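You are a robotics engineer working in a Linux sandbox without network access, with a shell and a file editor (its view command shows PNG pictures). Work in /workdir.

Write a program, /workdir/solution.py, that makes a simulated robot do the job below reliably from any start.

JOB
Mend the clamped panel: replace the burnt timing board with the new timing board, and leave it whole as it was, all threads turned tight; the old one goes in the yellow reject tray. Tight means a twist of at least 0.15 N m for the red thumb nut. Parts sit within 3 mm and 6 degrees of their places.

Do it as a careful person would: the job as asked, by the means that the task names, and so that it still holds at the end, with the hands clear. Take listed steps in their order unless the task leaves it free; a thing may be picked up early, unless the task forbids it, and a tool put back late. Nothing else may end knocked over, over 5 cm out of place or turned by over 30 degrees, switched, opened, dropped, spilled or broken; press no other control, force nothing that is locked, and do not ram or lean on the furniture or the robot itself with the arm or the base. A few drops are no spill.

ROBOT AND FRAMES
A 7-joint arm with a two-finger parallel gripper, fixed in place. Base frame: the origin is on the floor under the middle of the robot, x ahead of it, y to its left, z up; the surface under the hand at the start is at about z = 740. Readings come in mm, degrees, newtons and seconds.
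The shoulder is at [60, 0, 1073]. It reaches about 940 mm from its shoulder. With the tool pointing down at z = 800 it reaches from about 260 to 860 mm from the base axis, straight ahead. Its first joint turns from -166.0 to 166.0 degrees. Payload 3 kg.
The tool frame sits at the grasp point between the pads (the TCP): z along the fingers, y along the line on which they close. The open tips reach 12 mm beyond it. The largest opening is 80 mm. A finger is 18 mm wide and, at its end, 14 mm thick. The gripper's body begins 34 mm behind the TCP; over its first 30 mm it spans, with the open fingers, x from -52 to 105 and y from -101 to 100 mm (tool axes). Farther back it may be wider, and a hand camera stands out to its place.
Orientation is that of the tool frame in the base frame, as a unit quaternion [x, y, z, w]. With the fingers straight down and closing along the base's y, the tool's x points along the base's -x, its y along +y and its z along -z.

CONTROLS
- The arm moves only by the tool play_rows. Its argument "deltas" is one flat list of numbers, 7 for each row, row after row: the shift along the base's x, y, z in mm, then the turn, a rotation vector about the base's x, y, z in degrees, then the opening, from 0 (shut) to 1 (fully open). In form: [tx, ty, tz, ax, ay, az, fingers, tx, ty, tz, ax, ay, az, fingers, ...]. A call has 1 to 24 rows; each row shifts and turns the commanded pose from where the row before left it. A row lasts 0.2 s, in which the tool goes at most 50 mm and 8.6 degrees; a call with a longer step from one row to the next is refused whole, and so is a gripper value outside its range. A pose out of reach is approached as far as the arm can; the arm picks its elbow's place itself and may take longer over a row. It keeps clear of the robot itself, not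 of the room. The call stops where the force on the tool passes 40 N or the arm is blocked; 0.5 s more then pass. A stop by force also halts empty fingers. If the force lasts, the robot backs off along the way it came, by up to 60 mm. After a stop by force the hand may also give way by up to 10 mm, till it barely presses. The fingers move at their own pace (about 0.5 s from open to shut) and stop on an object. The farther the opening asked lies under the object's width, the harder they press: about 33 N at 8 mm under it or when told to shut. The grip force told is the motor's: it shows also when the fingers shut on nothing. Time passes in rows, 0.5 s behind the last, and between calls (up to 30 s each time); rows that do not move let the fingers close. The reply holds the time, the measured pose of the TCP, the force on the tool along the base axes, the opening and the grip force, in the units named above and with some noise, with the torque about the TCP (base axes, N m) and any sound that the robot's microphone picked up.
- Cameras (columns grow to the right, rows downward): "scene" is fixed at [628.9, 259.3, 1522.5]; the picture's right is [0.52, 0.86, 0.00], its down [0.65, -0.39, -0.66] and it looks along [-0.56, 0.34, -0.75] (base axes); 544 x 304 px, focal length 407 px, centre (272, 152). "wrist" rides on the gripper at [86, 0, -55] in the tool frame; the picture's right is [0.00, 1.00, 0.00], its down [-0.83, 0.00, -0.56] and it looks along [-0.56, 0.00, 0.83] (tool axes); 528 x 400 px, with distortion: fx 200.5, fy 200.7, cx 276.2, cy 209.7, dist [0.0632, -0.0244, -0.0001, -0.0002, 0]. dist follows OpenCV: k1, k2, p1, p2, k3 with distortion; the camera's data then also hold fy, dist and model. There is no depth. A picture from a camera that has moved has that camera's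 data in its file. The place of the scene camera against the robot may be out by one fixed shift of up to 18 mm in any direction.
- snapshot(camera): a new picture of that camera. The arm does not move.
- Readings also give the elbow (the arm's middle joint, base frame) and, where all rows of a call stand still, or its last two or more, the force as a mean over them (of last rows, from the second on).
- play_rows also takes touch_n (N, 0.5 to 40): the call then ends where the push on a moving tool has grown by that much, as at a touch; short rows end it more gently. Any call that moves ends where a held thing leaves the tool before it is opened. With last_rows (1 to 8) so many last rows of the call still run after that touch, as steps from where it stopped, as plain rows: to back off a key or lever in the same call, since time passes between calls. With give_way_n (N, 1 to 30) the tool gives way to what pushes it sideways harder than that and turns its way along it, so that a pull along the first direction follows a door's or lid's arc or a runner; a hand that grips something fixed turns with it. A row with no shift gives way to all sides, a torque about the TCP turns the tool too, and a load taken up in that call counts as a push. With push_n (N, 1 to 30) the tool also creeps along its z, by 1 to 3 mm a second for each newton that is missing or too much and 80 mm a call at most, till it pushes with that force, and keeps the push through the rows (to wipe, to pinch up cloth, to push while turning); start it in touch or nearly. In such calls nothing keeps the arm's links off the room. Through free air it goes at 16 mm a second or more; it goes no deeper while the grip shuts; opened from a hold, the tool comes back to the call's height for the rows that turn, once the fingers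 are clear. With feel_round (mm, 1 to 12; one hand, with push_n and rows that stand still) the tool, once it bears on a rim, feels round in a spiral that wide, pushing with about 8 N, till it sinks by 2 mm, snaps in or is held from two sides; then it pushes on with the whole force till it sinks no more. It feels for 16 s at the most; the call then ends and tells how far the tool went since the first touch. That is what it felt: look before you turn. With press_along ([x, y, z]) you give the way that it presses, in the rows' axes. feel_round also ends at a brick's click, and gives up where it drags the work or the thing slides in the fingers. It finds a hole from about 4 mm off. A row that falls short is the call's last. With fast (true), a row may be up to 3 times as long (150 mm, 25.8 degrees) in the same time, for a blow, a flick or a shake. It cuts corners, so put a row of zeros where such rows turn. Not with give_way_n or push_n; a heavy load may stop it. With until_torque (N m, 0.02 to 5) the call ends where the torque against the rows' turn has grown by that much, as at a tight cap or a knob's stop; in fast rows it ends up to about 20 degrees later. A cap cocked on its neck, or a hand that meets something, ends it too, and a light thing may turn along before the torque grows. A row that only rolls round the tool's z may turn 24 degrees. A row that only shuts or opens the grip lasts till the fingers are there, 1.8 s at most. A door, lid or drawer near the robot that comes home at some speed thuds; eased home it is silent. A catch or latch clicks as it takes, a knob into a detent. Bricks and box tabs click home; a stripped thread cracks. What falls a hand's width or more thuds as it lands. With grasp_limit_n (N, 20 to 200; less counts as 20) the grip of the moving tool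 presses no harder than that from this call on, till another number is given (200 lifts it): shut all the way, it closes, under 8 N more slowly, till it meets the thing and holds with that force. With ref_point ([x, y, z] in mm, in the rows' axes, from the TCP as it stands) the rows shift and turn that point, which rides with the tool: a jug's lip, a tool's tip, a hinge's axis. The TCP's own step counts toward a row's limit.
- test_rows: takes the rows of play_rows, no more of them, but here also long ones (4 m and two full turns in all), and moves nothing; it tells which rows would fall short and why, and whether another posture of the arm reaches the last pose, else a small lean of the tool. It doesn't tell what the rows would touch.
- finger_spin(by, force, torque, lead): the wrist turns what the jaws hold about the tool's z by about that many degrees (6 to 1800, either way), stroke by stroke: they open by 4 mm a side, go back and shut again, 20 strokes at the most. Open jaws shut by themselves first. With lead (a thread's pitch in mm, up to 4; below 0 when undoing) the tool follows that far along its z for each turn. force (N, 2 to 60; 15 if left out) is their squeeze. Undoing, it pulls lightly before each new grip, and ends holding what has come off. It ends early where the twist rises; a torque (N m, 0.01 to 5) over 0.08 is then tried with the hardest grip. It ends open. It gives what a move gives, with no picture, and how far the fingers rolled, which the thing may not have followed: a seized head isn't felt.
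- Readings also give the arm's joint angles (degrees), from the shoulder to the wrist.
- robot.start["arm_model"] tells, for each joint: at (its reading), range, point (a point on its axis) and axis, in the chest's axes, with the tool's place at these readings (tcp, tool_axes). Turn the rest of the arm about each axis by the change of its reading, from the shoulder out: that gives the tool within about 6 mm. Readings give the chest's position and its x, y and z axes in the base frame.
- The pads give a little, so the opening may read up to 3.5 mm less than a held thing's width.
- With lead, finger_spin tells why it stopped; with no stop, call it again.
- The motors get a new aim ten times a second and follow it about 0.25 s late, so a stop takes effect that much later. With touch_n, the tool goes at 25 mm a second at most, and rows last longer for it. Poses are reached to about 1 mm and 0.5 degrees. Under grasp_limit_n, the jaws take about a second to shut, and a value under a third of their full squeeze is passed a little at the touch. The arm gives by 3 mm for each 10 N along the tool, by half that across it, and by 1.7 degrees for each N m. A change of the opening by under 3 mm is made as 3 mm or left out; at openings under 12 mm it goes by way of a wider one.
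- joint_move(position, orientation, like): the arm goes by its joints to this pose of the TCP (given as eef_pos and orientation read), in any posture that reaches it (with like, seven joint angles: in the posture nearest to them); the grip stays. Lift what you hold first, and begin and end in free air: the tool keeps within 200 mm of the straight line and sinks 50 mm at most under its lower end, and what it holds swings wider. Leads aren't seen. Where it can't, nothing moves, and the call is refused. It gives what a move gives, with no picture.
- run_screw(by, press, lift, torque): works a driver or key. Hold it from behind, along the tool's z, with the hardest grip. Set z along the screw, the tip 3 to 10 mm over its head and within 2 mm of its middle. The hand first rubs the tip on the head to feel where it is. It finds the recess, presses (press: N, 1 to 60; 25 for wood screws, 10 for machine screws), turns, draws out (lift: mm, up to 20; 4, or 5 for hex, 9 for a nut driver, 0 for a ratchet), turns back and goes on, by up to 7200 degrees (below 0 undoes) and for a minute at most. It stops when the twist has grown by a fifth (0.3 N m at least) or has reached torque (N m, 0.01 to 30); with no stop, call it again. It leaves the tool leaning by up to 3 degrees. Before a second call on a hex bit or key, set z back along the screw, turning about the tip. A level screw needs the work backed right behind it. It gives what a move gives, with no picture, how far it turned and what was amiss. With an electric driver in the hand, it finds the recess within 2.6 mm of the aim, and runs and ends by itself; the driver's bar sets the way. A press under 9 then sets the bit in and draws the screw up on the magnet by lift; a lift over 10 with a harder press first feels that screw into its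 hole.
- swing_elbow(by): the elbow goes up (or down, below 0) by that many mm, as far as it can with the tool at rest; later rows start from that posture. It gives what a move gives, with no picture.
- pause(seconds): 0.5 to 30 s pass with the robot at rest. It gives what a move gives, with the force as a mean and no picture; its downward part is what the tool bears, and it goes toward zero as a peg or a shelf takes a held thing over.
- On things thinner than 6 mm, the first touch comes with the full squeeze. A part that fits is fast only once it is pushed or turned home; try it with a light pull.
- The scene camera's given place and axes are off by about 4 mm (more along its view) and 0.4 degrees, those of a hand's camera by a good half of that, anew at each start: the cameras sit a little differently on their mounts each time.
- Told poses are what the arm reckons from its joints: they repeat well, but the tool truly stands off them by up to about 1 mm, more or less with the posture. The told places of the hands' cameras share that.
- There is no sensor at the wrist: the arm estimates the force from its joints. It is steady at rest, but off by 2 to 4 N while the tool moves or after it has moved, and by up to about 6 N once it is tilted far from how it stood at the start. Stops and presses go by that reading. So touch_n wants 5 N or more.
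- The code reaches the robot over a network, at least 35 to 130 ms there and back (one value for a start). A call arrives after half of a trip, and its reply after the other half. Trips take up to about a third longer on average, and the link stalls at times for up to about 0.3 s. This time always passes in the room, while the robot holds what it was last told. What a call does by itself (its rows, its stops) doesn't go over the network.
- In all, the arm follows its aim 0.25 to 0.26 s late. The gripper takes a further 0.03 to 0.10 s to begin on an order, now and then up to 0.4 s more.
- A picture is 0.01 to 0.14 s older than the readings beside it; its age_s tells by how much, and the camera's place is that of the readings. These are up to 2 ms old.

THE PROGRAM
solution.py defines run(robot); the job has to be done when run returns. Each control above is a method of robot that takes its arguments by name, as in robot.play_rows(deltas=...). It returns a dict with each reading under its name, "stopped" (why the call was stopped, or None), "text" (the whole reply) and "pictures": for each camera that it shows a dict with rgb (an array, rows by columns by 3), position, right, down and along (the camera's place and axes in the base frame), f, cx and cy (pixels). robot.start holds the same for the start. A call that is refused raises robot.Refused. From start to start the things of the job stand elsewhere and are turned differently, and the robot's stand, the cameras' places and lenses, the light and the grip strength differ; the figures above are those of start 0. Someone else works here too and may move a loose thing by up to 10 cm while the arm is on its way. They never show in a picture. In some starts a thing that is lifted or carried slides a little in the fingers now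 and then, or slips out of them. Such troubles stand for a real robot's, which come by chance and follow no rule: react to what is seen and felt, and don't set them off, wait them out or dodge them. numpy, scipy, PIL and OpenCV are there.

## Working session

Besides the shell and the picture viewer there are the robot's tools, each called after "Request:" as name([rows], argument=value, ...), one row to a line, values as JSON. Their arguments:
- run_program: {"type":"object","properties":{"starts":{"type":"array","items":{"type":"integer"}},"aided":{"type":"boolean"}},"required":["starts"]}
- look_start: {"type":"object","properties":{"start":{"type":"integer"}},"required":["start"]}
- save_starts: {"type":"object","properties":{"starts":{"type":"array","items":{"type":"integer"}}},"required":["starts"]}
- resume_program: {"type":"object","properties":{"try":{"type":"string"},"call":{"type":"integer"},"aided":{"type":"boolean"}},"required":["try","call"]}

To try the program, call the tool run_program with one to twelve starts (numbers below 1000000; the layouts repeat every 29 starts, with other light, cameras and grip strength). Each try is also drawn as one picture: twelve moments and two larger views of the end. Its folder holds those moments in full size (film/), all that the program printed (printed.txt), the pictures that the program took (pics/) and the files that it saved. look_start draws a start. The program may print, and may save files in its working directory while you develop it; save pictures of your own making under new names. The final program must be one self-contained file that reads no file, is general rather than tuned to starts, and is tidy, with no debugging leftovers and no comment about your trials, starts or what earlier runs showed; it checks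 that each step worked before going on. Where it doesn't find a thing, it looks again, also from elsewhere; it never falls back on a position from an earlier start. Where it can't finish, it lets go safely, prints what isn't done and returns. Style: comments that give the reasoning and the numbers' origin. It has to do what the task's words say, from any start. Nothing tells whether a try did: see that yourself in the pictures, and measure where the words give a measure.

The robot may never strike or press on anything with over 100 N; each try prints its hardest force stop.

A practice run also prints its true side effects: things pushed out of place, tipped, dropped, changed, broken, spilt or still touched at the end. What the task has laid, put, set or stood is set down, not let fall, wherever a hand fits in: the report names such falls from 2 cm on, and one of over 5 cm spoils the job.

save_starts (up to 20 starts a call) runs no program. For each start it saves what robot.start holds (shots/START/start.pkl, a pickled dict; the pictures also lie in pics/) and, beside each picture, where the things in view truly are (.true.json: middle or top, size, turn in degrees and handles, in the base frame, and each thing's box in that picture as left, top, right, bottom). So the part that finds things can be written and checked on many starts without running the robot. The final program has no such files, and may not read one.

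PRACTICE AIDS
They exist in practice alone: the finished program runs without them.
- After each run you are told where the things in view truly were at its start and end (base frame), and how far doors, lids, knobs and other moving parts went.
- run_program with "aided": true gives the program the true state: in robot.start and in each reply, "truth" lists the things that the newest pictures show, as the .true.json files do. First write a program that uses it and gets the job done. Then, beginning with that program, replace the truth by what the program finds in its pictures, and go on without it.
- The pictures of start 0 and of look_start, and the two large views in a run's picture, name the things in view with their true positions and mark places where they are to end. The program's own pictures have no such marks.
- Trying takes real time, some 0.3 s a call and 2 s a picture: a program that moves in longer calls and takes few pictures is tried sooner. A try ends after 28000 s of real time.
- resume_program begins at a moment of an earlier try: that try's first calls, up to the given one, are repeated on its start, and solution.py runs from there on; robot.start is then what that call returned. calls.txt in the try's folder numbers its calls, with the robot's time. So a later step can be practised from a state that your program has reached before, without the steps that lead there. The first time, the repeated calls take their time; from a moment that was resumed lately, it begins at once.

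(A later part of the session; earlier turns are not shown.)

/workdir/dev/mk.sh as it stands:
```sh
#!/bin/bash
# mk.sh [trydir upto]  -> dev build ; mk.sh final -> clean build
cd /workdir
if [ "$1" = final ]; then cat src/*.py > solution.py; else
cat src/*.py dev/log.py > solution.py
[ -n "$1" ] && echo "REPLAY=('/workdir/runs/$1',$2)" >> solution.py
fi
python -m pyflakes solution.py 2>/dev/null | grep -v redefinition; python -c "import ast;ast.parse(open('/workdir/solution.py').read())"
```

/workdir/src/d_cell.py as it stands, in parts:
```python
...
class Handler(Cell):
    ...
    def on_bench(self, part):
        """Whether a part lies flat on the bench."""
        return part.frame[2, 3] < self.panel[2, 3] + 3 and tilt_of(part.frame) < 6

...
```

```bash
        for patch in patches(search, pose(*place(part.frame, middle)), colour, length, width, radius, 3):
            for turn in (0, 90, 180, 270)[:part.period // 90 or 1]:
                if turn % 180 == 0 or length < 1.5 * width:
                    yield patch @ pose(yaw=turn - direction) @ pose(*-np.array(middle))

    def taken(self, frame, part):
        """Whether a like part is known to lie at that frame."""
        return any(other is not part and other.frame is not None and other.patch == part.patch
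                   and np.linalg.norm(other.frame[:3, 3] - frame[:3, 3]) < 12 for other in self.parts)

    def recognise(self, view, part, radius):
        """Finds a part in one picture, at its last known place or within `radius` of it."""
        if self.held and self.held is not part:
            view.blank(place(self.arm.tool @ self.in_hand, self.held.corners()))
        for guess in [part.frame] + ([] if part.home is None else [self.panel @ part.home]):
            frame, share, _ = fit([view], part.outlines, guess, (4, 4, 1.5, 3, 3, 5))
            if (share > GOOD_FIT + 0.05 and np.linalg.norm(between(guess, frame)[:3]) < 6
                    and not self.taken(frame, part)):
                return frame
        fits = []
        for guess in self.candidates(view, part, radius):
            middle = place(guess, part.patch[1])
            sight = (view.camera[:3, 3] - middle) / (view.camera[2, 3] - middle[2])
            for rise, roll, pitch in LIES:
                lean = moved(np.eye(4), [0, 0, 0, roll, pitch, 0])
                start = pose(*middle + rise * sight, yaw_of(guess)) @ lean @ pose(*-np.array(part.patch[1]))
                frame, share, _ = fit([view], part.outlines, start, (8, 8, 8, 8, 8, 10), (9, 6, 4, 2.5))
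                fits.append((frame, share))
                if share > 0.8 or (share < 0.2 and rise == roll == pitch == 0):
                    break
        frame, share = max(fits, key=lambda found: found[1], default=(None, 0))
        return frame if share > GOOD_FIT else None

    def best_grasp(self, part):
        """The best way to take a part as it lies: the grasp and the tool's pose.

        A lean under 5 degrees is left to the pads, since it is hardly more than the fit's scatter.
        """
        upright = pose(yaw=yaw_of(part.frame if part.period else self.panel))[:3, :3]
        if tilt_of(part.frame) > 5:
            upright = Rotation.align_vectors(part.frame[:3, 2], [0, 0, 1])[0].as_matrix() @ upright
        ways = []
        for order, grasp in enumerate(part.grasps):
            for turn in range(0, 360, part.period or 15):
                tool = pose(yaw=turn) @ grasp.tool
                tool[:3, 3] = place(part.frame, tool[:3, 3])
                tool[:3, :3] = upright @ tool[:3, :3]
                overlap = max(0, -self.clearance(tool, grasp.opening, without=[part]) - 1)
                failures = sum(np.linalg.norm(tool[:3, 3] - other[:3, 3]) < 5
                               and abs(wrap(yaw_of(tool) - yaw_of(other), 180)) < 35 for other in part.failed)
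                off = abs(wrap(yaw_of(tool) - yaw_of(self.panel) - part.facing))
                cost = 200 * order + off + 1000 * overlap + 500 * failures + 20 * self.arm.strain(tool)
                ways.append((cost, grasp, tool))
        return min(ways, key=lambda way: way[0])[1:]

    def vantage(self, part, height):
        """A pose from which the camera looks nearly straight down on a part, past the fingers."""
        yaw = yaw_of(self.best_grasp(part)[1]) if part.grasps else yaw_of(self.panel) + part.facing
        return pose(*place(part.frame, part.patch[1]), yaw) @ pose(-42, 0, height) @ DOWN

    def locate(self, part):
        """Finds a part anew from close by; where it isn't there, from higher up and from the sides."""
        close = 30 + 0.45 * part.patch[2]
        searches = [(0, 0, 0, 120), (150, 0, 0, 200), (150, -60, 110, 260), (150, -60, -110, 260),
                    (230, 90, 0, 320)]
        for height, x, y, radius in searches[part.astray:]:
            if height:
                frame = self.recognise(self.look_from(self.vantage(part, height) @ pose(x, y)), part, radius)
                if frame is None:
                    continue
                part.frame = frame
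            for _ in range(3):
                view = self.look_from(self.vantage(part, close))
                frame = self.recognise(view, part, 120)
                if frame is None:
                    break
                shift, part.frame = part.apart(part.frame, frame), frame
                if shift < 15:
                    part.astray = False
                    return view
        raise GiveUp(f"the {part.name} wasn't found")


# ---------------------------------------------------------------- handling

class Handler(Cell):
    """Takes parts up and lays them down."""

    def pick(self, part, first):
        """Takes a part from where it was found in the picture `first`, and lifts it clear."""
        arm = self.arm
        # A second picture from just over it gives its height and lean, and shows it is still there.
        grasp, near, _ = self.go_over(part)
        second = self.look()
        if fit([second], part.outlines, part.frame, (1.5, 1.5, 1.5, 1, 1, 2), (4, 2.5))[1] < GOOD_FIT - 0.15:
            raise Mishap(f"the {part.name} has moved")
        part.frame = fit([first, second], part.outlines, part.frame, (2, 2, 1, 3, 3, 2), (4, 2.5))[0]
        grasp, near, tool = self.go_over(part)
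        arm.settle(near)
        part.failed.append(tool)
        if arm.feel(tool, 4 * grasp.by_touch, 1.5 if grasp.by_touch else 3, tool[:3, 2]) > 2.5:
            raise Mishap("the fingers came down on something")
        if grasp.by_touch:
            arm.follow([arm.aim @ pose(z=-0.4)])
        self.close_on(part, grasp)
        part.failed.clear()
        self.draw_off()

    def go_over(self, part):
        """Brings the open hand over a part. Gives the grasp, the pose in which the fingertips are
        5 mm over the part, and the pose in which it is taken."""
        grasp, tool = self.best_grasp(part)
        near = tool @ pose(z=grasp.tool[2, 3] - part.top - FINGER_TIP - 5)
        way = between(self.arm.aim, self.raised(near))
        if grasp.opening != self.arm.opening or abs(way).max() > 4:
            self.arm.opening = grasp.opening
            self.travel(self.raised(near))
        return grasp, near, tool

    def close_on(self, part, grasp):
        """Shuts the fingers, and notes how the part sits in them."""
        arm = self.arm
        in_hand = inverse(arm.tool) @ part.frame
        arm.fingers(0)
        if abs(arm.width - grasp.width) > 2.6:
            raise Mishap(f"the fingers shut at {arm.width:.0f} mm")
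        arm.held_width = grasp.width
        self.held, self.grasp = part, grasp
        view = self.look()
        seen = fit([view], part.outlines, view.tool @ in_hand, (1.5, 1.5, 0.5, 1, 1, 2))[0]
        self.sight = inverse(view.tool) @ seen
        self.in_hand = self.sight.copy()
        # The pads have centred and squared it. Along the camera's line of sight a small part's
        # place is vague, so there the view from above counts, and the picture only shows changes.
        if part.small:
            self.in_hand[[0, 2], 3] = in_hand[[0, 2], 3]

    def draw_off(self):
        """Lifts the held part straight up, clear of the studs or sockets."""
        arm = self.arm
        height = self.raised(arm.aim)[2, 3]
        if all(arm.shift(height - arm.aim[2, 3], 4, touch_n=14) for _ in range(4)):
            self.let_go()
            raise Mishap("the part is stuck")

    def check_hold(self):
        """Looks how the held part sits now. Gives the picture, and how far the part may be from
        where it is thought to be in the hand (mm). A large part's slide is measured and allowed for."""
        part, view = self.held, self.look()
        slack = (1.5, 1.5, 0.5, 1, 1, 2) if part.small else (3, 3, 3, 5, 5, 5)
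        seen, share, _ = fit([view], part.outlines, view.tool @ self.sight, slack, (9, 6, 4, 2.5))
        sight = inverse(view.tool) @ seen
        if share < GOOD_FIT - 0.15:
            return view, np.inf
        if not part.small:
            self.in_hand = self.sight = sight
        return view, part.apart(sight, self.sight)

    def tool_for(self, frame):
        """The tool's pose that brings the held part to a frame; a round part leaves the turn free."""
        if not self.held.period:
            return frame @ DOWN @ pose(*-self.in_hand[:3, 3])
        tools = [frame @ pose(yaw=turn) @ inverse(self.in_hand) for turn in range(0, 360, self.held.period)]
        return min(tools, key=lambda tool: abs(wrap(yaw_of(tool) - yaw_of(frame @ self.grasp.tool))))

    def let_go(self, opening=None):
        """Opens, and rises straight up from the part."""
        arm, part = self.arm, self.held
        part.frame = arm.tool @ self.in_hand
        arm.fingers(opening or self.grasp.opening)
        self.held = None
        arm.shift(part.top + FINGER_TIP - self.grasp.tool[2, 3] + 20)

    def set_down(self, frame, early=8.0):
        """Lays the held part at a level frame; false where it bears more than `early` mm too soon."""
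        tool = self.tool_for(frame)
        self.travel(self.raised(tool))
        if self.arm.feel(tool, 6, 4) > early:
            self.arm.shift(15)
            return False
        self.let_go()
        return True

    def free_spots(self, part):
        """Up to three frames on the bare bench with room for a part and the fingers."""
        cell, half_x, half_y, area = 2.0, 330, 90, self.panel @ pose(0, -190)
        bare = self.bare_bench(area, half_x, half_y, cell)
        # The part with its open fingers, and 7 mm round them, has to lie on bare bench.
        yaw = part.facing - yaw_of(part.grasps[0].tool)
        outline = [part.points()]
        for grasp in (part.grasps[0], self.grasp if self.held else self.best_grasp(part)[0]):
            hand = hand_points(grasp.opening)
            outline.append(place(grasp.tool, hand[hand[:, 2] > -10]))
        outline = place(pose(yaw=yaw), np.vstack(outline))[:, :2]
        low, high = outline.min(0) - 7, outline.max(0) + 7
        size, anchor = np.ceil((high - low) / cell).astype(int), (-low / cell).astype(int)
        fits = cv2.erode(bare, np.ones(size[::-1], np.uint8), anchor=anchor.tolist(), borderValue=0) > 0
        places = place(area, grid(half_x, half_y, cell)[fits])
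        spots = []
        for i in np.argsort(np.linalg.norm(places - place(self.panel, (*part.parking, 0)), axis=1)):
            frame = pose(*places[i], yaw_of(self.panel) + yaw)
            body = place(frame @ grasp.tool, hand[hand[:, 2] <= -10])
            if (all(np.linalg.norm(places[i] - spot[:3, 3]) > 35 for spot in spots)
                    and np.all(body[:, 2] > self.ground(body, 5)) and self.arm.strain(frame @ grasp.tool) < 1):
                spots.append(frame)
                if len(spots) == 3:
                    break
        return spots

    def park(self, spots):
        """Lays the held part on one of these spots. One that hangs askew touches down sooner."""
        name = self.held.name
        if not any(self.set_down(spot, early) for early in (8, 20) for spot in spots):
            raise GiveUp(f"the {name} can't be laid down")

    def room_for(self, part):
        spots = self.free_spots(part)
        if not spots:
            raise GiveUp(f"there is no room to lay the {part.name} down")
        return spots

    def on_bench(self, part):
        """Whether a part lies flat on the bench."""
        return part.frame[2, 3] < self.panel[2, 3] + 3 and tilt_of(part.frame) < 6

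    def fetch(self, part, view):
        """Picks a part up. Parked parts that leave the fingers no way to it are moved aside first."""
        for other in self.parts:
            grasp, tool = self.best_grasp(part)
            alone = [third for third in self.parts if third is not other]
            if (other is not part and other.grasps and self.on_bench(other)
                    and self.clearance(tool, grasp.opening, without=alone)
                    < min(-1, self.clearance(tool, grasp.opening, without=self.parts))):
                spots = self.room_for(other)
                self.pick(other, self.locate(other))
                self.park(spots)
                view = self.locate(part)
        self.pick(part, view)
E
cat > src/e_job.py <<'E'


# ---------------------------------------------------------------- the job

PITCH = 0.8     # mm a turn, of the studs' thread
STROKE = 90.0   # degrees; farther round, a finger would meet the heat sink
LEAD_IN = 5.0   # mm over its seat, where a nut rests on the thread's start
TIGHT = 0.3     # N m: twice what is asked, since the torque reading scatters by 0.1
POSTURE = (0.5, 0.5, 0.3, 0.05, 0.05, 0.15)  # how far the panel seems to move with the arm's posture


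class Repair(Handler):
    """Takes the panel apart and builds it up again round the new board.

    Each step starts from where the parts were last seen, so it can be begun again after a mishap.
    """

    def __init__(self, robot):
        self.nuts = [thumb_nut("right thumb nut", 1, (20, -135)), thumb_nut("left thumb nut", -1, (20, -215))]
        self.links = [cable_link("right cable link", 1), cable_link("left cable link", -1)]
        self.cover, self.tray = shield_cover(), reject_tray()
        self.old_board = timing_board("burnt timing board", "green", FRONT)
        self.new_board = timing_board("new timing board", "blue", RIGHT)
        super().__init__(robot, self.nuts + self.links + [self.cover, self.tray, self.old_board, self.new_board])
        self.strokes = dict.fromkeys(self.nuts, 0)  # how many it took to undo each nut

    def steps(self):
        return ([("find the panel and the parts", self.take_stock)]
                + [(f"take off the {nut.name}", partial(self.remove_nut, nut)) for nut in self.nuts]
                + [(f"take off the {part.name}", partial(self.remove, part)) for part in [self.cover] + self.links]
                + [("lay the burnt board in the reject tray", self.reject_board),
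                   ("fit the new timing board", self.fit_board)]
                + [(f"plug in the {link.name}", partial(self.fit_link, link)) for link in self.links[::-1]]
                + [("put the shield cover on", self.fit_cover)]
                + [(f"tighten the {nut.name}", partial(self.fit_nut, nut)) for nut in self.nuts[::-1]])

    def take_stock(self):
        outlines = PANEL_OUTLINES + [ring(STUD_X * side, 0, 64, 12.5, "red", 24, wall=None) for side in SIDES]
        view = self.find_panel(outlines)
        for part in self.nuts + [self.cover]:
            part.frame = self.panel @ part.home
        self.survey(outlines, view)
        for part in self.nuts + self.links + [self.cover, self.old_board]:
            part.frame = self.panel @ part.home
        self.discover(self.new_board, 18)  # it lies on a rest that high
        self.discover(self.tray, 0)

    def discover(self, part, height):
        """Looks for a part on the bench round the panel."""
        for x, y in ((170, -140), (300, -140), (-170, -140), (0, -200), (-300, -140)):
            view = self.look_from(self.over(x, y, 210))
            part.frame = self.panel @ pose(x, y + 60, height)
            part.frame = self.recognise(view, part, 280)
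            if part.frame is not None:
                return
        raise GiveUp(f"the {part.name} wasn't found")

    def off_home(self, part):
        return part.apart(part.frame, self.panel @ part.home)

    # ------------------------------------------------------------ turning a nut

    def on_stud(self, nut):
        x, y, z = place(inverse(self.panel @ nut.home), nut.frame[:3, 3])
        return np.hypot(x, y) < 2.5 and z < LEAD_IN + 3 and tilt_of(nut.frame) < 8

    def reach_for(self, nut, way):
        """Sets the open fingers round a nut on its stud, for a stroke (way 1 undoes, -1 does up)."""
        arm, grasp = self.arm, nut.grasps[0]
        rise = np.clip(nut.frame[2, 3] - (self.panel @ nut.home)[2, 3], 0, LEAD_IN)
        tool = self.panel @ nut.home @ pose(0, 0, rise, -way * STROKE / 2) @ grasp.tool
        arm.opening = grasp.opening
        self.travel(lifted(tool, 20))
        arm.settle(lifted(tool, 20))
        if arm.feel(tool) > 2.5:
            raise Mishap("the fingers came down on something")
        self.held, self.grasp, self.in_hand = nut, grasp, inverse(grasp.tool)

    def stroke(self, way, rows=4, **options):
        """Shuts on the nut and turns it, following its thread. Tells whether the turn was stopped."""
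        arm = self.arm
        arm.held_width = None
        row = np.array([0, 0, PITCH / 360, 0, 0, 1]) * way * STROKE / rows
        stopped = arm.play([STILL] + [row] * rows, [0] * (rows + 1), **options)
        if abs(arm.width - self.grasp.width) > 3:
            raise Mishap("the nut isn't between the fingers")
        return stopped

    def stroke_back(self, way):
        """Opens and rolls the hand back to the start of a stroke."""
        turn = wrap(yaw_of(self.panel) - way * STROKE / 2 - yaw_of(self.arm.aim))
        self.arm.play([STILL] + [[0, 0, 0, 0, 0, turn / 4]] * 4, [self.grasp.opening] * 5)

    def comes_loose(self):
        """A light pull: 3 mm up make 10 N at the most, and a nut on its thread doesn't follow."""
        arm = self.arm
        height = arm.tool[2, 3]
        arm.play([[0, 0, 1.5, 0, 0, 0]] * 2 + [STILL] * 2)
        if arm.tool[2, 3] - height > 1.8:
            return True
        arm.shift(-3)
        return False

    # ------------------------------------------------------------ taking apart

    def remove(self, part):
        if not self.on_bench(part):
            spots = self.room_for(part)
            self.fetch(part, self.locate(part))
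            self.park(spots)

    def remove_nut(self, nut):
        if not self.on_stud(nut):
            return self.remove(nut)
        spots = self.room_for(nut)
        self.reach_for(nut, 1)
        for _ in range(60):
            self.stroke(1)
            self.strokes[nut] += 1
            # The thread is about 5 mm long, so the nut can't be free within five turns.
            if self.strokes[nut] >= 20 and self.comes_loose():
                break
            self.stroke_back(1)
        else:
            self.let_go()
            raise GiveUp(f"the {nut.name} doesn't come off")
        nut.frame = self.arm.tool @ self.in_hand
        self.close_on(nut, self.grasp)
        self.draw_off()
        self.park(spots)

    def in_tray(self):
        local = place(inverse(self.tray.frame) @ self.old_board.frame, self.old_board.corners())
        return bool(np.all(abs(local[:, :2]) < (56, 78)) and local[:, 2].max() < 20)

    def tray_spot(self):
        """Where the held board is laid: lengthwise in the tray's middle, if the arm reaches that."""
        floor = pose(*self.tray.frame[:2, 3], self.panel[2, 3] + 4, yaw_of(self.tray.frame))
        options = []
        for aside, turn in itertools.product((0, -15, 15), (90, 270)):
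            spot = floor @ pose(aside, 0, 0, turn) @ pose(0, 10)
            tool = self.tool_for(spot)
            off = abs(wrap(yaw_of(tool) - yaw_of(self.panel) + 20))
            options.append((self.arm.strain(tool) + 0.2 * abs(aside) + 0.01 * off, spot))
        return min(options, key=lambda option: option[0])[1]

    def reject_board(self):
        board, tray = self.old_board, self.tray
        self.locate(tray)
        if self.in_tray():
            return
        self.fetch(board, self.locate(board))
        for attempt in range(5):
            self.travel(self.raised(self.tool_for(self.tray_spot())))
            # The tray is loose too, so it is looked at once more from over it.
            before, frame = tray.frame, self.recognise(self.check_hold()[0], tray, 140)
            if frame is None:
                self.locate(tray)
            else:
                tray.frame = frame
            if tray.apart(before, tray.frame) < 10 and self.set_down(self.tray_spot(), 8 + 2 * attempt):
                break
        else:
            raise Mishap("the burnt board doesn't go into the tray")
        self.locate(board)
        if not self.in_tray():
            raise Mishap("the burnt board doesn't lie in the tray")

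    # ------------------------------------------------------------ building up

    def line_up(self, home, height):
        """Holds the part that high over its place. The part and the panel are taken from one and
        the same picture, so that the arm's own errors drop out. Gives the tool's pose at home."""
        part = self.held
        self.travel(lifted(self.tool_for(self.panel @ home), height))
        view, doubt = self.check_hold()
        if doubt > 1.2:  # the fit scatters by 0.4 mm
            raise Mishap(f"the {part.name} has slid in the fingers")
        view.blank(place(view.tool @ self.in_hand, part.corners()))
        return self.tool_for(fit([view], PANEL_OUTLINES, self.panel, POSTURE, (4, 2.5))[0] @ home)

    def insert(self, home, height, spread, goes_in):
        """Tries the held part at its place, and then `spread` mm off it all round."""
        arm = self.arm
        ring_of_tries = [spread * np.exp(1j * np.radians(angle)) for angle in (0, 180, 60, 240, 120, 300)]
        for offset in [0j] + ring_of_tries:
            tool = moved(self.line_up(home, height), [offset.real, offset.imag, 0, 0, 0, 0])
            arm.settle(lifted(tool, height))
            if goes_in(tool):
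                return
            arm.shift(tool[2, 3] + height - arm.aim[2, 3], 4)
        raise Mishap(f"the {self.held.name} doesn't go in")

    def sinks(self, depth):
        """The test for a part that goes over the studs: it comes within `depth` of its place."""
        return lambda tool: self.arm.feel(tool, 5) < depth

    def snaps(self, tool):
        """The test for a link: it snaps into its sockets under a straight push."""
        arm = self.arm
        short = arm.feel(tool, 3, 1.5)
        if short < 4 and not arm.heard("snap"):
            arm.play([[0, 0, -0.5, 0, 0, 0]] * 24, touch_n=22)
        return arm.heard("snap")

    def confirm(self, part, tolerance):
        """Looks whether a part that was just let go sits in its place."""
        part.frame = self.panel @ part.home
        self.locate(part)
        if self.off_home(part) > tolerance:
            raise Mishap(f"the {part.name} doesn't sit in its place")

    def fit_board(self):
        board = self.new_board
        view = self.locate(board)
        if self.off_home(board) > 2.2:
            self.fetch(board, view)
            # A finger on its edge meets the strip 5 mm early; from there it slides down the studs.
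            self.insert(board.home, 35, 1.5, self.sinks(8))
            self.let_go(self.grasp.width + 9)
            self.confirm(board, 2.2)

    def fit_link(self, link):
        self.fetch(link, self.locate(link))
        self.insert(link.home, 8, 1.0, self.snaps)
        self.let_go()
        self.confirm(link, 2.2)

    def fit_cover(self):
        """Till the nuts press it down, the cover leans by 3 degrees: 4 mm at its front edge."""
        cover = self.cover
        view = self.locate(cover)
        if self.off_home(cover) > 5:
            self.fetch(cover, view)
            self.insert(cover.home, 33, 1.5, self.sinks(4))
            self.let_go()
            self.confirm(cover, 5)

    def fit_nut(self, nut):
        arm = self.arm
        view = self.locate(nut)
        if self.on_stud(nut):
            self.reach_for(nut, -1)
        else:
            self.fetch(nut, view)
            self.insert(nut.home @ pose(0, 0, LEAD_IN, STROKE / 2), 12, 1.5, self.sinks(2.5))
            arm.shift(-1.0)  # a light press lets the thread take
        for count in range(1, self.strokes[nut] + 16):
            # The last turns are slower, since a stop takes effect late. A stop counts only if a
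            # second, slow stroke ends early too.
            if self.stroke(-1, 4 if count < self.strokes[nut] - 3 else 8, until_torque=TIGHT):
                self.stroke_back(-1)
                start = yaw_of(arm.tool)
                if self.stroke(-1, 12, until_torque=TIGHT) and abs(wrap(yaw_of(arm.tool) - start)) < STROKE / 2:
                    break
            self.stroke_back(-1)
        else:
            raise Mishap(f"the {nut.name} doesn't get tight")
        self.let_go()
        self.confirm(nut, 2.5)

    # ------------------------------------------------------------ the whole

    def recover(self):
        """After a mishap: lays down what is still held, or gets clear and finds what was lost."""
        arm, part = self.arm, self.held
        if part and arm.held_width and arm.width > 0.5 * arm.held_width:
            self.park(self.free_spots(part))
            return
        if part:
            frame = arm.tool @ self.in_hand
            self.held, part.astray = None, True
            height = np.median(self.ground(place(frame, part.points()), 10, [part]))
            part.frame = pose(*frame[:2, 3], height, yaw_of(frame))
        arm.held_width = None
        if arm.opening == 0 and arm.width > 1.5:
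            arm.fingers(arm.width + 10)
        arm.shift(50, 10)
        arm.opening = 40
        for part in self.parts:
            if part.astray:
                self.locate(part)

    def attempt(self, name, step):
        for count in range(7):
            try:
                if count:
                    self.recover()
                return step()
            except Mishap as mishap:
                print(f"While trying to {name}: {mishap}.")
        raise GiveUp("it went wrong seven times")

    def let_go_safely(self):
        """Lowers what is still held till it bears on something, opens, and rises."""
        arm = self.arm
        arm.held_width = None
        if self.held and arm.width > 1.5:
            arm.feel(self.over(0, 0, FINGER_TIP))
        arm.fingers(arm.width + 10)
        arm.shift(60, 10)

    def carry_out(self):
        steps = self.steps()
        try:
            while steps:
                self.attempt(*steps[0])
                print("Done:", steps.pop(0)[0])
            self.arm.shift(120, 40)
        except (GiveUp, self.robot.Refused) as reason:
            self.let_go_safely()
            print(f"Stopped: {reason}. Not done: " + "; ".join(name for name, _ in steps) + ".")


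def run(robot):
    Repair(robot).carry_out()
E
python - <<'E'
s=open('/workdir/src/a_core.py').read()
s=s.replace("from dataclasses import dataclass, field\n","from dataclasses import dataclass, field\nfrom functools import partial\n")
s=s.replace('''        x, y = np.meshgrid(np.arange(-half_x, half_x + cell / 2, cell),
                           np.arange(-half_y, half_y + cell / 2, cell))
        pixels = self.project(place(frame, np.stack([x, y, 0 * x], -1))).clip(-9, 9999)
''','''        pixels = self.project(place(frame, grid(half_x, half_y, cell))).clip(-9, 9999)
''')
s=s.replace('''    return (angle + period / 2) % period - period / 2
''','''    return (angle + period / 2) % period - period / 2


def grid(half_x, half_y, cell):
    """Points of the xy plane round the origin, with rows along y and columns along x."""
    x, y = np.meshgrid(*(np.arange(-half, half + cell / 2, cell) for half in (half_x, half_y)))
    return np.stack([x, y, 0 * x], -1)
''')
open('/workdir/src/a_core.py','w').write(s)
s=open('/workdir/dev/log.py').read()
a=s.index("_wrap(Cell,'survey'"); b=s.index("_print=print")
s=s[:a]+'''def _th(s):
    key={'nut':'red thumb nut','link':'amber cable link','cover':'shield cover'}.get(s.held.name.split()[-1],s.held.name)
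    T=[t for t in _REC[-1][2].get('truth') or [] if key in t['name'] and 'centre' in t]
    if not T: return ''
    t=min(T,key=lambda t:np.linalg.norm(s.arm.tool[:3,3]-t['centre']))
    return f"TRUE in hand {place(inverse(s.arm.tool),t['centre']).round(1)} yaw {wrap(t['yaw']-yaw_of(s.arm.tool)):.0f} tilt {t.get('tilt')}"
def _h(F): return np.r_[F[:3,3],wrap(yaw_of(F)),tilt_of(F)].round(1)
_wrap(Cell,'survey',lambda s,r,*a: L('survey panel',_f(s.panel),'mount',s.mount))
_wrap(Cell,'locate',lambda s,r,p: L('located',p.name,_f(inverse(s.panel)@p.frame),_truth(p)))
_wrap(Handler,'close_on',lambda s,r,p,g: L('holds',p.name,'g',p.grasps.index(g),'w',s.arm.width,'in',s.in_hand[:3,3].round(1),'sight',_h(s.sight),_th(s)))
_wrap(Handler,'check_hold',lambda s,r: L('hold check',s.held.name,'doubt %.1f'%r[1],'sight',_h(s.sight),_th(s)))
_wrap(Repair,'line_up',lambda s,r,*a: L('lined up; tool home',_f(r)))
_wrap(Arm,'feel',lambda s,r,*a: L('   feel short %.1f'%r,'p',s.tool[:3,3],'F',s.reply['ft_force']))
_wrap(Handler,'free_spots',lambda s,r,p: L('spots',p.name,[np.round((inverse(s.panel)@x)[:2,3]).tolist() for x in r]))
'''+s[b:]
s=s.replace("parts={p.name:(p.frame if p is not s.held else s.arm.tool@s.in_hand) for p in s.parts})","parts={p.name:(p.frame if p is not s.held or s.in_hand is None else s.arm.tool@s.in_hand) for p in s.parts},held=s.held and s.held.name)")
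s=s.replace("or h or 'feel_round' in k","or h or 'out of reach' in r['text']").replace("(r['stopped'] or '')[:70],h, r['text'][:300].replace('\\n',' ') if 'feel_round' in k else '')","(r['stopped'] or '')[:70],h,'OUT OF REACH' if 'out of reach' in r['text'] else '')")
s=s.replace("(_print(*a) if not str(a[0]).startswith('Done') else None)","(_print(f'[{len(_REC)}]',*a) if not str(a[0]).startswith('Done') else None)")
s=s.replace("s.Refused=getattr(robot,'Refused',Exception)","s.Refused=robot.Refused")
open('/workdir/dev/log.py','w').write(s)
E
dev/mk.sh; sed -n 1,12p solution.py
```

```text
import copy
import itertools
from dataclasses import dataclass, field
from functools import partial

import cv2
import numpy as np
from scipy.ndimage import map_coordinates
from scipy.spatial.transform import Rotation

# ---------------------------------------------------------------- poses
```

```bash
cd /workdir; python - <<'E'
s=open('src/d_cell.py').read()
s=s.replace("if (other is not part and other.grasps and self.on_bench(other)","if (other is not part and other.small and self.on_bench(other)")
s=s.replace("Picks a part up. Parked parts that","Picks a part up. Small parts that")
open('src/d_cell.py','w').write(s)
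E
dev/mk.sh
```

```text
(no output)
```

Request:
run_program(starts=[4,5,6,9,10,13,14,18], aided=true)

```text
start 4: the program ran to its end; ended at 876 s after 549 calls; force stops 0; side effects: none; picture: runs/016_start4/film.png
truly, at the start (base frame, mm): new timing board middle [175.0, 417.0, 761.0], turned -18.0 degrees; shield cover middle [30.0, 591.0, 789.0], turned 0.0 degrees; amber cable link middle [0.0, 573.0, 780.0], turned 0.0 degrees; amber cable link middle [60.0, 573.0, 780.0], turned 0.0 degrees; red thumb nut middle [-17.0, 613.0, 797.0], turned 0.0 degrees; red thumb nut middle [77.0, 613.0, 797.0], turned 0.0 degrees; yellow reject tray top [270.0, 633.0, 744.0], turned -180.0 degrees; small brown carton left bottom flap middle [480.0, 443.0, 748.0], turned to 0.0 degrees (shut 90.0, open 0.0); board rest middle [175.0, 417.0, 749.0], turned -18.0 degrees; small brown carton front bottom flap middle [515.0, 439.0, 742.0], turned to 0.0 degrees (shut 90.0, open 0.0); small brown carton left wall middle [480.0, 523.0, 748.0], turned to 2.0 degrees (shut 90.0, open 0.0); small brown carton middle [515.0, 523.0, 742.0], turned 0.0 degrees
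truly, at the end (base frame, mm): shield cover middle [30.0, 591.0, 789.0], turned 0.0 degrees; amber cable link middle [0.0, 573.0, 780.0], turned 1.0 degrees; amber cable link middle [60.0, 573.0, 780.0], turned 1.0 degrees; red thumb nut middle [-17.0, 613.0, 797.0], turned -39.0 degrees; red thumb nut middle [77.0, 613.0, 797.0], turned -35.0 degrees; burnt timing board middle [268.0, 629.0, 747.0], turned 89.0 degrees; yellow reject tray top [270.0, 633.0, 744.0], turned 180.0 degrees; timing board leaflet middle [122.0, 874.0, 873.0], turned -13.0 degrees; yellow reject tray middle [270.0, 633.0, 751.0], turned 0.0 degrees; clear lens middle [-188.0, 668.0, 755.0], turned -180.0 degrees; clear lens middle [-188.0, 713.0, 755.0], turned -180.0 degrees; board rest middle [175.0, 417.0, 749.0], turned -18.0 degrees; clear lens middle [-232.0, 668.0, 755.0], turned -180.0 degrees; corner guide middle [-188.0, 803.0, 760.0], turned 0.0 degrees; clear lens middle [-232.0, 713.0, 755.0], turned -180.0 degrees; pink parts mat middle [-232.0, 758.0, 745.0], turned 0.0 degrees
truly, parts that move: small brown carton left bottom flap turns from 90 (shut) to 0 (open) degrees: 0 at the start, 0 to 0 on the way, 0 at the end; small brown carton front bottom flap turns from 90 (shut) to 0 (open) degrees: 0 at the start, 0 to 0 on the way, 0 at the end; small brown carton left wall turns from 90 (shut) to 0 (open) degrees: 2 at the start, 2 to 2 on the way, 2 at the end; small brown carton left top flap turns from 90 (shut) to 0 (open) degrees: 0 at the start, 0 to 0 on the way, 0 at the end; small brown carton front top flap turns from 90 (shut) to 0 (open) degrees: 0 at the start, 0 to 0 on the way, 0 at the end
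[348] While trying to plug in the right cable link: the right cable link doesn't go in.
[437] While trying to tighten the left thumb nut: the left thumb nut doesn't sit in its place.
end; strokes [24, 24]

start 5: the program ran to its end; ended at 781 s after 482 calls; force stops 0; side effects: none; picture: runs/016_start5/film.png
truly, at the start (base frame, mm): new timing board middle [361.0, 222.0, 761.0], turned -41.0 degrees; shield cover middle [404.0, 432.0, 789.0], turned -45.0 degrees; red thumb nut middle [386.0, 481.0, 797.0], turned -45.0 degrees; red thumb nut middle [453.0, 414.0, 797.0], turned -45.0 degrees; yellow reject tray top [603.0, 292.0, 744.0], turned 135.0 degrees; clear lens middle [273.0, 672.0, 755.0], turned 135.0 degrees; clear lens middle [242.0, 703.0, 755.0], turned 135.0 degrees; clear lens middle [304.0, 641.0, 755.0], turned 135.0 degrees; clear lens middle [305.0, 704.0, 755.0], turned 135.0 degrees; clear lens middle [274.0, 735.0, 755.0], turned 135.0 degrees; clear lens middle [336.0, 672.0, 755.0], turned 135.0 degrees; push rivet middle [337.0, 735.0, 751.0], turned 135.0 degrees; push rivet middle [305.0, 767.0, 751.0], turned 135.0 degrees; push rivet middle [368.0, 704.0, 751.0], turned 135.0 degrees; pink parts mat middle [337.0, 735.0, 745.0], turned -45.0 degrees
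truly, at the end (base frame, mm): shield cover middle [404.0, 432.0, 789.0], turned -45.0 degrees; red thumb nut middle [386.0, 481.0, 797.0], turned -70.0 degrees; red thumb nut middle [453.0, 414.0, 797.0], turned -85.0 degrees; burnt timing board middle [599.0, 290.0, 747.0], turned 43.0 degrees; yellow reject tray top [603.0, 292.0, 744.0], turned 135.0 degrees; timing board leaflet middle [694.0, 507.0, 873.0], turned -45.0 degrees; yellow reject tray middle [603.0, 292.0, 751.0], turned -45.0 degrees; board rest middle [361.0, 222.0, 749.0], turned -41.0 degrees; clear lens middle [304.0, 641.0, 755.0], turned 135.0 degrees; clear lens middle [336.0, 672.0, 755.0], turned 135.0 degrees; push rivet middle [368.0, 704.0, 751.0], turned 135.0 degrees; corner guide middle [400.0, 736.0, 760.0], turned -45.0 degrees; clear lens middle [273.0, 672.0, 755.0], turned 135.0 degrees; clear lens middle [305.0, 704.0, 755.0], turned 135.0 degrees; corner guide middle [431.0, 768.0, 760.0], turned -45.0 degrees; pink parts mat middle [337.0, 735.0, 745.0], turned -45.0 degrees
truly, parts that move: small brown carton left top flap turns from 90 (shut) to 0 (open) degrees: 0 at the start, 0 to 0 on the way, 0 at the end; small brown carton left bottom flap turns from 90 (shut) to 0 (open) degrees: 0 at the start, 0 to 0 on the way, 0 at the end; small brown carton left wall turns from 90 (shut) to 0 (open) degrees: 2 at the start, 2 to 2 on the way, 2 at the end; small brown carton front bottom flap turns from 90 (shut) to 0 (open) degrees: 0 at the start, 0 to 0 on the way, 0 at the end; small brown carton front top flap turns from 90 (shut) to 0 (open) degrees: 0 at the start, 0 to 0 on the way, 0 at the end
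[292] While trying to plug in the right cable link: the right cable link has slid in the fingers.
end; strokes [24, 24]

start 6: the program ran to its end; ended at 48 s after 64 calls; force stops 0; side effects: none; picture: runs/016_start6/film.png
truly, at the start (base frame, mm): new timing board middle [330.0, 550.0, 761.0], turned -6.0 degrees; shield cover middle [80.0, 691.0, 789.0], turned 0.0 degrees; red thumb nut middle [33.0, 713.0, 797.0], turned 0.0 degrees; red thumb nut middle [127.0, 713.0, 797.0], turned 0.0 degrees; yellow reject tray top [320.0, 733.0, 744.0], turned 180.0 degrees
truly, at the end (base frame, mm): new timing board middle [330.0, 550.0, 761.0], turned -6.0 degrees; shield cover middle [80.0, 691.0, 789.0], turned 0.0 degrees; red thumb nut middle [33.0, 713.0, 797.0], turned 0.0 degrees; red thumb nut middle [127.0, 713.0, 797.0], turned 0.0 degrees; yellow reject tray top [320.0, 733.0, 744.0], turned 180.0 degrees
[8] While trying to find the panel and the parts: the arm didn't get there.
[17] While trying to find the panel and the parts: the arm didn't get there.
[26] While trying to find the panel and the parts: the arm didn't get there.
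[35] While trying to find the panel and the parts: the arm didn't get there.
[44] While trying to find the panel and the parts: the arm didn't get there.
[53] While trying to find the panel and the parts: the arm didn't get there.
[62] While trying to find the panel and the parts: the arm didn't get there.
[64] Stopped: it went wrong seven times. Not done: find the panel and the parts; take off the right thumb nut; take off the left thumb nut; take off the shield cover; take off the right cable link; take off the left cable link; lay the burnt board in the reject tray; fit the new timing board; plug in the left cable link; plug in the right cable link; put the shield cover on; tighten the left thumb nut; tighten the right thumb nut.
end; strokes [0, 0]

start 9: the program ran to its end; ended at 850 s after 516 calls; force stops 0; side effects: none; picture: runs/016_start9/film.png
truly, at the start (base frame, mm): new timing board middle [399.0, 568.0, 761.0], turned 20.0 degrees; shield cover middle [130.0, 691.0, 789.0], turned 0.0 degrees; red thumb nut middle [83.0, 713.0, 797.0], turned 0.0 degrees; red thumb nut middle [177.0, 713.0, 797.0], turned 0.0 degrees; yellow reject tray top [370.0, 733.0, 744.0], turned 180.0 degrees; clear lens middle [-88.0, 768.0, 755.0], turned 180.0 degrees; clear lens middle [-132.0, 768.0, 755.0], turned 180.0 degrees
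truly, at the end (base frame, mm): shield cover middle [131.0, 691.0, 789.0], turned 0.0 degrees; red thumb nut middle [83.0, 713.0, 797.0], turned 39.0 degrees; red thumb nut middle [177.0, 713.0, 797.0], turned -19.0 degrees; burnt timing board middle [369.0, 730.0, 747.0], turned 88.0 degrees; yellow reject tray top [370.0, 733.0, 744.0], turned 180.0 degrees; yellow reject tray middle [370.0, 733.0, 751.0], turned 0.0 degrees; timing board leaflet middle [253.0, 1007.0, 873.0], turned -13.0 degrees; board rest middle [399.0, 568.0, 749.0], turned 20.0 degrees; clear lens middle [-88.0, 768.0, 755.0], turned 180.0 degrees; clear lens middle [-88.0, 813.0, 755.0], turned 180.0 degrees; push rivet middle [-88.0, 858.0, 751.0], turned 180.0 degrees; corner guide middle [-88.0, 903.0, 760.0], turned 0.0 degrees; clear lens middle [-132.0, 768.0, 755.0], turned 180.0 degrees; clear lens middle [-132.0, 813.0, 755.0], turned 180.0 degrees; corner guide middle [-88.0, 948.0, 760.0], turned 0.0 degrees; pink parts mat middle [-132.0, 858.0, 745.0], turned 0.0 degrees
truly, parts that move: small brown carton left wall turns from 90 (shut) to 0 (open) degrees: 2 at the start, 2 to 2 on the way, 2 at the end; small brown carton left top flap turns from 90 (shut) to 0 (open) degrees: 0 at the start, 0 to 0 on the way, 0 at the end; small brown carton left bottom flap turns from 90 (shut) to 0 (open) degrees: 0 at the start, 0 to 0 on the way, 0 at the end; small brown carton front bottom flap turns from 90 (shut) to 0 (open) degrees: 0 at the start, 0 to 0 on the way, 0 at the end; small brown carton front top flap turns from 90 (shut) to 0 (open) degrees: 0 at the start, 0 to 0 on the way, 0 at the end
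[346] While trying to put the shield cover on: it slipped out of the fingers.
end; strokes [24, 25]

start 10: the program ran to its end; ended at 734 s after 479 calls; force stops 0; side effects: none; picture: runs/016_start10/film.png
truly, at the start (base frame, mm): new timing board middle [339.0, 569.0, 761.0], turned -14.0 degrees; shield cover middle [130.0, 691.0, 789.0], turned 0.0 degrees; amber cable link middle [160.0, 673.0, 780.0], turned 0.0 degrees; red thumb nut middle [83.0, 713.0, 797.0], turned 0.0 degrees; red thumb nut middle [177.0, 713.0, 797.0], turned 0.0 degrees; yellow reject tray top [370.0, 733.0, 744.0], turned 180.0 degrees; board rest middle [339.0, 569.0, 749.0], turned -14.0 degrees; yellow reject tray middle [370.0, 733.0, 751.0], turned 0.0 degrees
truly, at the end (base frame, mm): shield cover middle [131.0, 691.0, 789.0], turned 0.0 degrees; amber cable link middle [160.0, 673.0, 780.0], turned 0.0 degrees; red thumb nut middle [83.0, 713.0, 797.0], turned 9.0 degrees; red thumb nut middle [150.0, 579.0, 747.0], turned -129.0 degrees; burnt timing board middle [368.0, 733.0, 747.0], turned 88.0 degrees; yellow reject tray top [370.0, 733.0, 744.0], turned 180.0 degrees; clear lens middle [-88.0, 768.0, 755.0], turned 180.0 degrees; clear lens middle [-132.0, 768.0, 755.0], turned 180.0 degrees; push rivet middle [-88.0, 858.0, 751.0], turned 180.0 degrees; corner guide middle [-88.0, 903.0, 760.0], turned 0.0 degrees; push rivet middle [-132.0, 858.0, 751.0], turned 180.0 degrees; pink parts mat middle [-132.0, 858.0, 745.0], turned 0.0 degrees; clear lens middle [-176.0, 768.0, 755.0], turned 180.0 degrees; diffuser post middle [-132.0, 903.0, 760.0], turned 180.0 degrees; corner guide middle [-88.0, 948.0, 760.0], turned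 0.0 degrees; timing board leaflet middle [249.0, 990.0, 873.0], turned 10.0 degrees
truly, parts that move: small brown carton left bottom flap turns from 90 (shut) to 0 (open) degrees: 0 at the start, 0 to 0 on the way, 0 at the end; small brown carton left wall turns from 90 (shut) to 0 (open) degrees: 2 at the start, 2 to 2 on the way, 2 at the end; small brown carton left top flap turns from 90 (shut) to 0 (open) degrees: 0 at the start, 0 to 0 on the way, 0 at the end; small brown carton front top flap turns from 90 (shut) to 0 (open) degrees: 0 at the start, 0 to 0 on the way, 0 at the end; small brown carton front bottom flap turns from 90 (shut) to 0 (open) degrees: 0 at the start, 0 to 0 on the way, 0 at the end
[420] While trying to tighten the left thumb nut: the left thumb nut doesn't sit in its place.
[437] While trying to tighten the left thumb nut: the part is stuck.
[442] While trying to tighten the left thumb nut: the left thumb nut has moved.
[447] While trying to tighten the left thumb nut: the left thumb nut has moved.
[452] While trying to tighten the left thumb nut: the left thumb nut has moved.
[459] While trying to tighten the left thumb nut: the fingers came down on something.
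[477] While trying to tighten the left thumb nut: the part is stuck.
[479] Stopped: it went wrong seven times. Not done: tighten the left thumb nut; tighten the right thumb nut.
end; strokes [24, 25]

start 13: the program ran to its end; ended at 49 s after 64 calls; force stops 0; side effects: none; picture: runs/016_start13/film.png
truly, at the start (base frame, mm): new timing board middle [214.0, 527.0, 761.0], turned 27.0 degrees; shield cover middle [30.0, 691.0, 789.0], turned 0.0 degrees; amber cable link middle [0.0, 673.0, 780.0], turned 0.0 degrees; amber cable link middle [60.0, 673.0, 780.0], turned 0.0 degrees; red thumb nut middle [-17.0, 713.0, 797.0], turned 0.0 degrees; red thumb nut middle [77.0, 713.0, 797.0], turned 0.0 degrees; yellow reject tray top [270.0, 733.0, 744.0], turned 180.0 degrees
truly, at the end (base frame, mm): new timing board middle [214.0, 527.0, 761.0], turned 27.0 degrees; shield cover middle [30.0, 691.0, 789.0], turned 0.0 degrees; amber cable link middle [0.0, 673.0, 780.0], turned 0.0 degrees; amber cable link middle [60.0, 673.0, 780.0], turned 0.0 degrees; red thumb nut middle [-17.0, 713.0, 797.0], turned 0.0 degrees; red thumb nut middle [77.0, 713.0, 797.0], turned 0.0 degrees; yellow reject tray top [270.0, 733.0, 744.0], turned 180.0 degrees; clear lens middle [-188.0, 768.0, 755.0], turned 180.0 degrees; board rest middle [214.0, 527.0, 749.0], turned 27.0 degrees; clear lens middle [-232.0, 768.0, 755.0], turned 180.0 degrees; clear lens middle [-188.0, 813.0, 755.0], turned 180.0 degrees; clear lens middle [-276.0, 768.0, 755.0], turned 180.0 degrees; clear lens middle [-232.0, 813.0, 755.0], turned 180.0 degrees
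[8] While trying to find the panel and the parts: the arm didn't get there.
[17] While trying to find the panel and the parts: the arm didn't get there.
[26] While trying to find the panel and the parts: the arm didn't get there.
[35] While trying to find the panel and the parts: the arm didn't get there.
[44] While trying to find the panel and the parts: the arm didn't get there.
[53] While trying to find the panel and the parts: the arm didn't get there.
[62] While trying to find the panel and the parts: the arm didn't get there.
[64] Stopped: it went wrong seven times. Not done: find the panel and the parts; take off the right thumb nut; take off the left thumb nut; take off the shield cover; take off the right cable link; take off the left cable link; lay the burnt board in the reject tray; fit the new timing board; plug in the left cable link; plug in the right cable link; put the shield cover on; tighten the left thumb nut; tighten the right thumb nut.
end; strokes [0, 0]

start 14: the program ran to its end; ended at 927 s after 550 calls; force stops 0; side effects: none; picture: runs/016_start14/film.png
truly, at the start (base frame, mm): new timing board middle [452.0, 547.0, 761.0], turned -12.0 degrees; shield cover middle [180.0, 641.0, 789.0], turned 0.0 degrees; red thumb nut middle [133.0, 663.0, 797.0], turned 0.0 degrees; red thumb nut middle [227.0, 663.0, 797.0], turned 0.0 degrees; yellow reject tray top [420.0, 683.0, 744.0], turned -180.0 degrees; board rest middle [452.0, 547.0, 749.0], turned -12.0 degrees; yellow reject tray middle [420.0, 683.0, 751.0], turned 0.0 degrees; small brown carton left bottom flap middle [630.0, 493.0, 748.0], turned to 0.0 degrees (shut 90.0, open 0.0); small brown carton left wall middle [630.0, 573.0, 748.0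], turned to 2.0 degrees (shut 90.0, open 0.0); small brown carton front bottom flap middle [665.0, 489.0, 742.0], turned to 0.0 degrees (shut 90.0, open 0.0)
truly, at the end (base frame, mm): shield cover middle [180.0, 641.0, 789.0], turned 0.0 degrees; red thumb nut middle [133.0, 663.0, 797.0], turned 62.0 degrees; red thumb nut middle [227.0, 663.0, 797.0], turned -35.0 degrees; burnt timing board middle [418.0, 679.0, 747.0], turned 88.0 degrees; yellow reject tray top [420.0, 683.0, 744.0], turned 180.0 degrees; timing board leaflet middle [263.0, 909.0, 873.0], turned 5.0 degrees; yellow reject tray middle [420.0, 683.0, 751.0], turned 0.0 degrees; clear lens middle [-38.0, 718.0, 755.0], turned -180.0 degrees; clear lens middle [-38.0, 763.0, 755.0], turned -180.0 degrees; board rest middle [452.0, 547.0, 749.0], turned -12.0 degrees; push rivet middle [-38.0, 808.0, 751.0], turned -180.0 degrees; corner guide middle [-38.0, 853.0, 760.0], turned 0.0 degrees; clear lens middle [-82.0, 718.0, 755.0], turned -180.0 degrees; clear lens middle [-82.0, 763.0, 755.0], turned -180.0 degrees; corner guide middle [-38.0, 898.0, 760.0], turned 0.0 degrees; push rivet middle [-82.0, 808.0, 751.0], turned -180.0 degrees
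truly, parts that move: small brown carton left bottom flap turns from 90 (shut) to 0 (open) degrees: 0 at the start, 0 to 0 on the way, 0 at the end; small brown carton left wall turns from 90 (shut) to 0 (open) degrees: 2 at the start, 2 to 2 on the way, 2 at the end; small brown carton front bottom flap turns from 90 (shut) to 0 (open) degrees: 0 at the start, 0 to 0 on the way, 0 at the end; small brown carton left top flap turns from 90 (shut) to 0 (open) degrees: 0 at the start, 0 to 0 on the way, 0 at the end; small brown carton front top flap turns from 90 (shut) to 0 (open) degrees: 0 at the start, 0 to 0 on the way, 0 at the end
[356] While trying to plug in the right cable link: the right cable link doesn't go in.
end; strokes [24, 25]

start 18: the program ran to its end; ended at 757 s after 470 calls; force stops 0; side effects: none; picture: runs/016_start18/film.png
truly, at the start (base frame, mm): new timing board middle [626.0, 285.0, 761.0], turned -56.0 degrees; shield cover middle [510.0, 538.0, 789.0], turned -45.0 degrees; amber cable link middle [476.0, 547.0, 780.0], turned -45.0 degrees; amber cable link middle [518.0, 504.0, 780.0], turned -45.0 degrees; red thumb nut middle [492.0, 587.0, 797.0], turned -45.0 degrees; red thumb nut middle [559.0, 520.0, 797.0], turned -45.0 degrees; yellow reject tray top [709.0, 398.0, 744.0], turned 135.0 degrees; board rest middle [626.0, 285.0, 749.0], turned -56.0 degrees; small brown carton left bottom flap middle [723.0, 115.0, 748.0], turned to 0.0 degrees (shut 90.0, open 0.0)
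truly, at the end (base frame, mm): shield cover middle [510.0, 538.0, 789.0], turned -45.0 degrees; red thumb nut middle [492.0, 587.0, 797.0], turned -22.0 degrees; red thumb nut middle [559.0, 520.0, 797.0], turned -1.0 degrees; burnt timing board middle [704.0, 397.0, 747.0], turned 44.0 degrees; yellow reject tray top [709.0, 398.0, 744.0], turned 135.0 degrees; timing board leaflet middle [800.0, 627.0, 873.0], turned -51.0 degrees; yellow reject tray middle [709.0, 398.0, 751.0], turned -45.0 degrees; clear lens middle [410.0, 747.0, 755.0], turned 135.0 degrees; clear lens middle [442.0, 779.0, 755.0], turned 135.0 degrees; clear lens middle [379.0, 778.0, 755.0], turned 135.0 degrees; corner guide middle [506.0, 842.0, 760.0], turned -45.0 degrees; clear lens middle [411.0, 810.0, 755.0], turned 135.0 degrees; board rest middle [626.0, 285.0, 749.0], turned -56.0 degrees; pink parts mat middle [443.0, 841.0, 745.0], turned -45.0 degrees; corner guide middle [537.0, 874.0, 760.0], turned -45.0 degrees; clear lens middle [348.0, 809.0, 755.0], turned 135.0 degrees
truly, parts that move: small brown carton left bottom flap turns from 90 (shut) to 0 (open) degrees: 0 at the start, 0 to 0 on the way, 0 at the end; small brown carton left wall turns from 90 (shut) to 0 (open) degrees: 2 at the start, 2 to 2 on the way, 2 at the end; small brown carton left top flap turns from 90 (shut) to 0 (open) degrees: 0 at the start, 0 to 0 on the way, 0 at the end; small brown carton front bottom flap turns from 90 (shut) to 0 (open) degrees: 0 at the start, 0 to 0 on the way, 0 at the end; small brown carton front top flap turns from 90 (shut) to 0 (open) degrees: 0 at the start, 0 to 0 on the way, 0 at the end
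end; strokes [25, 25]
```

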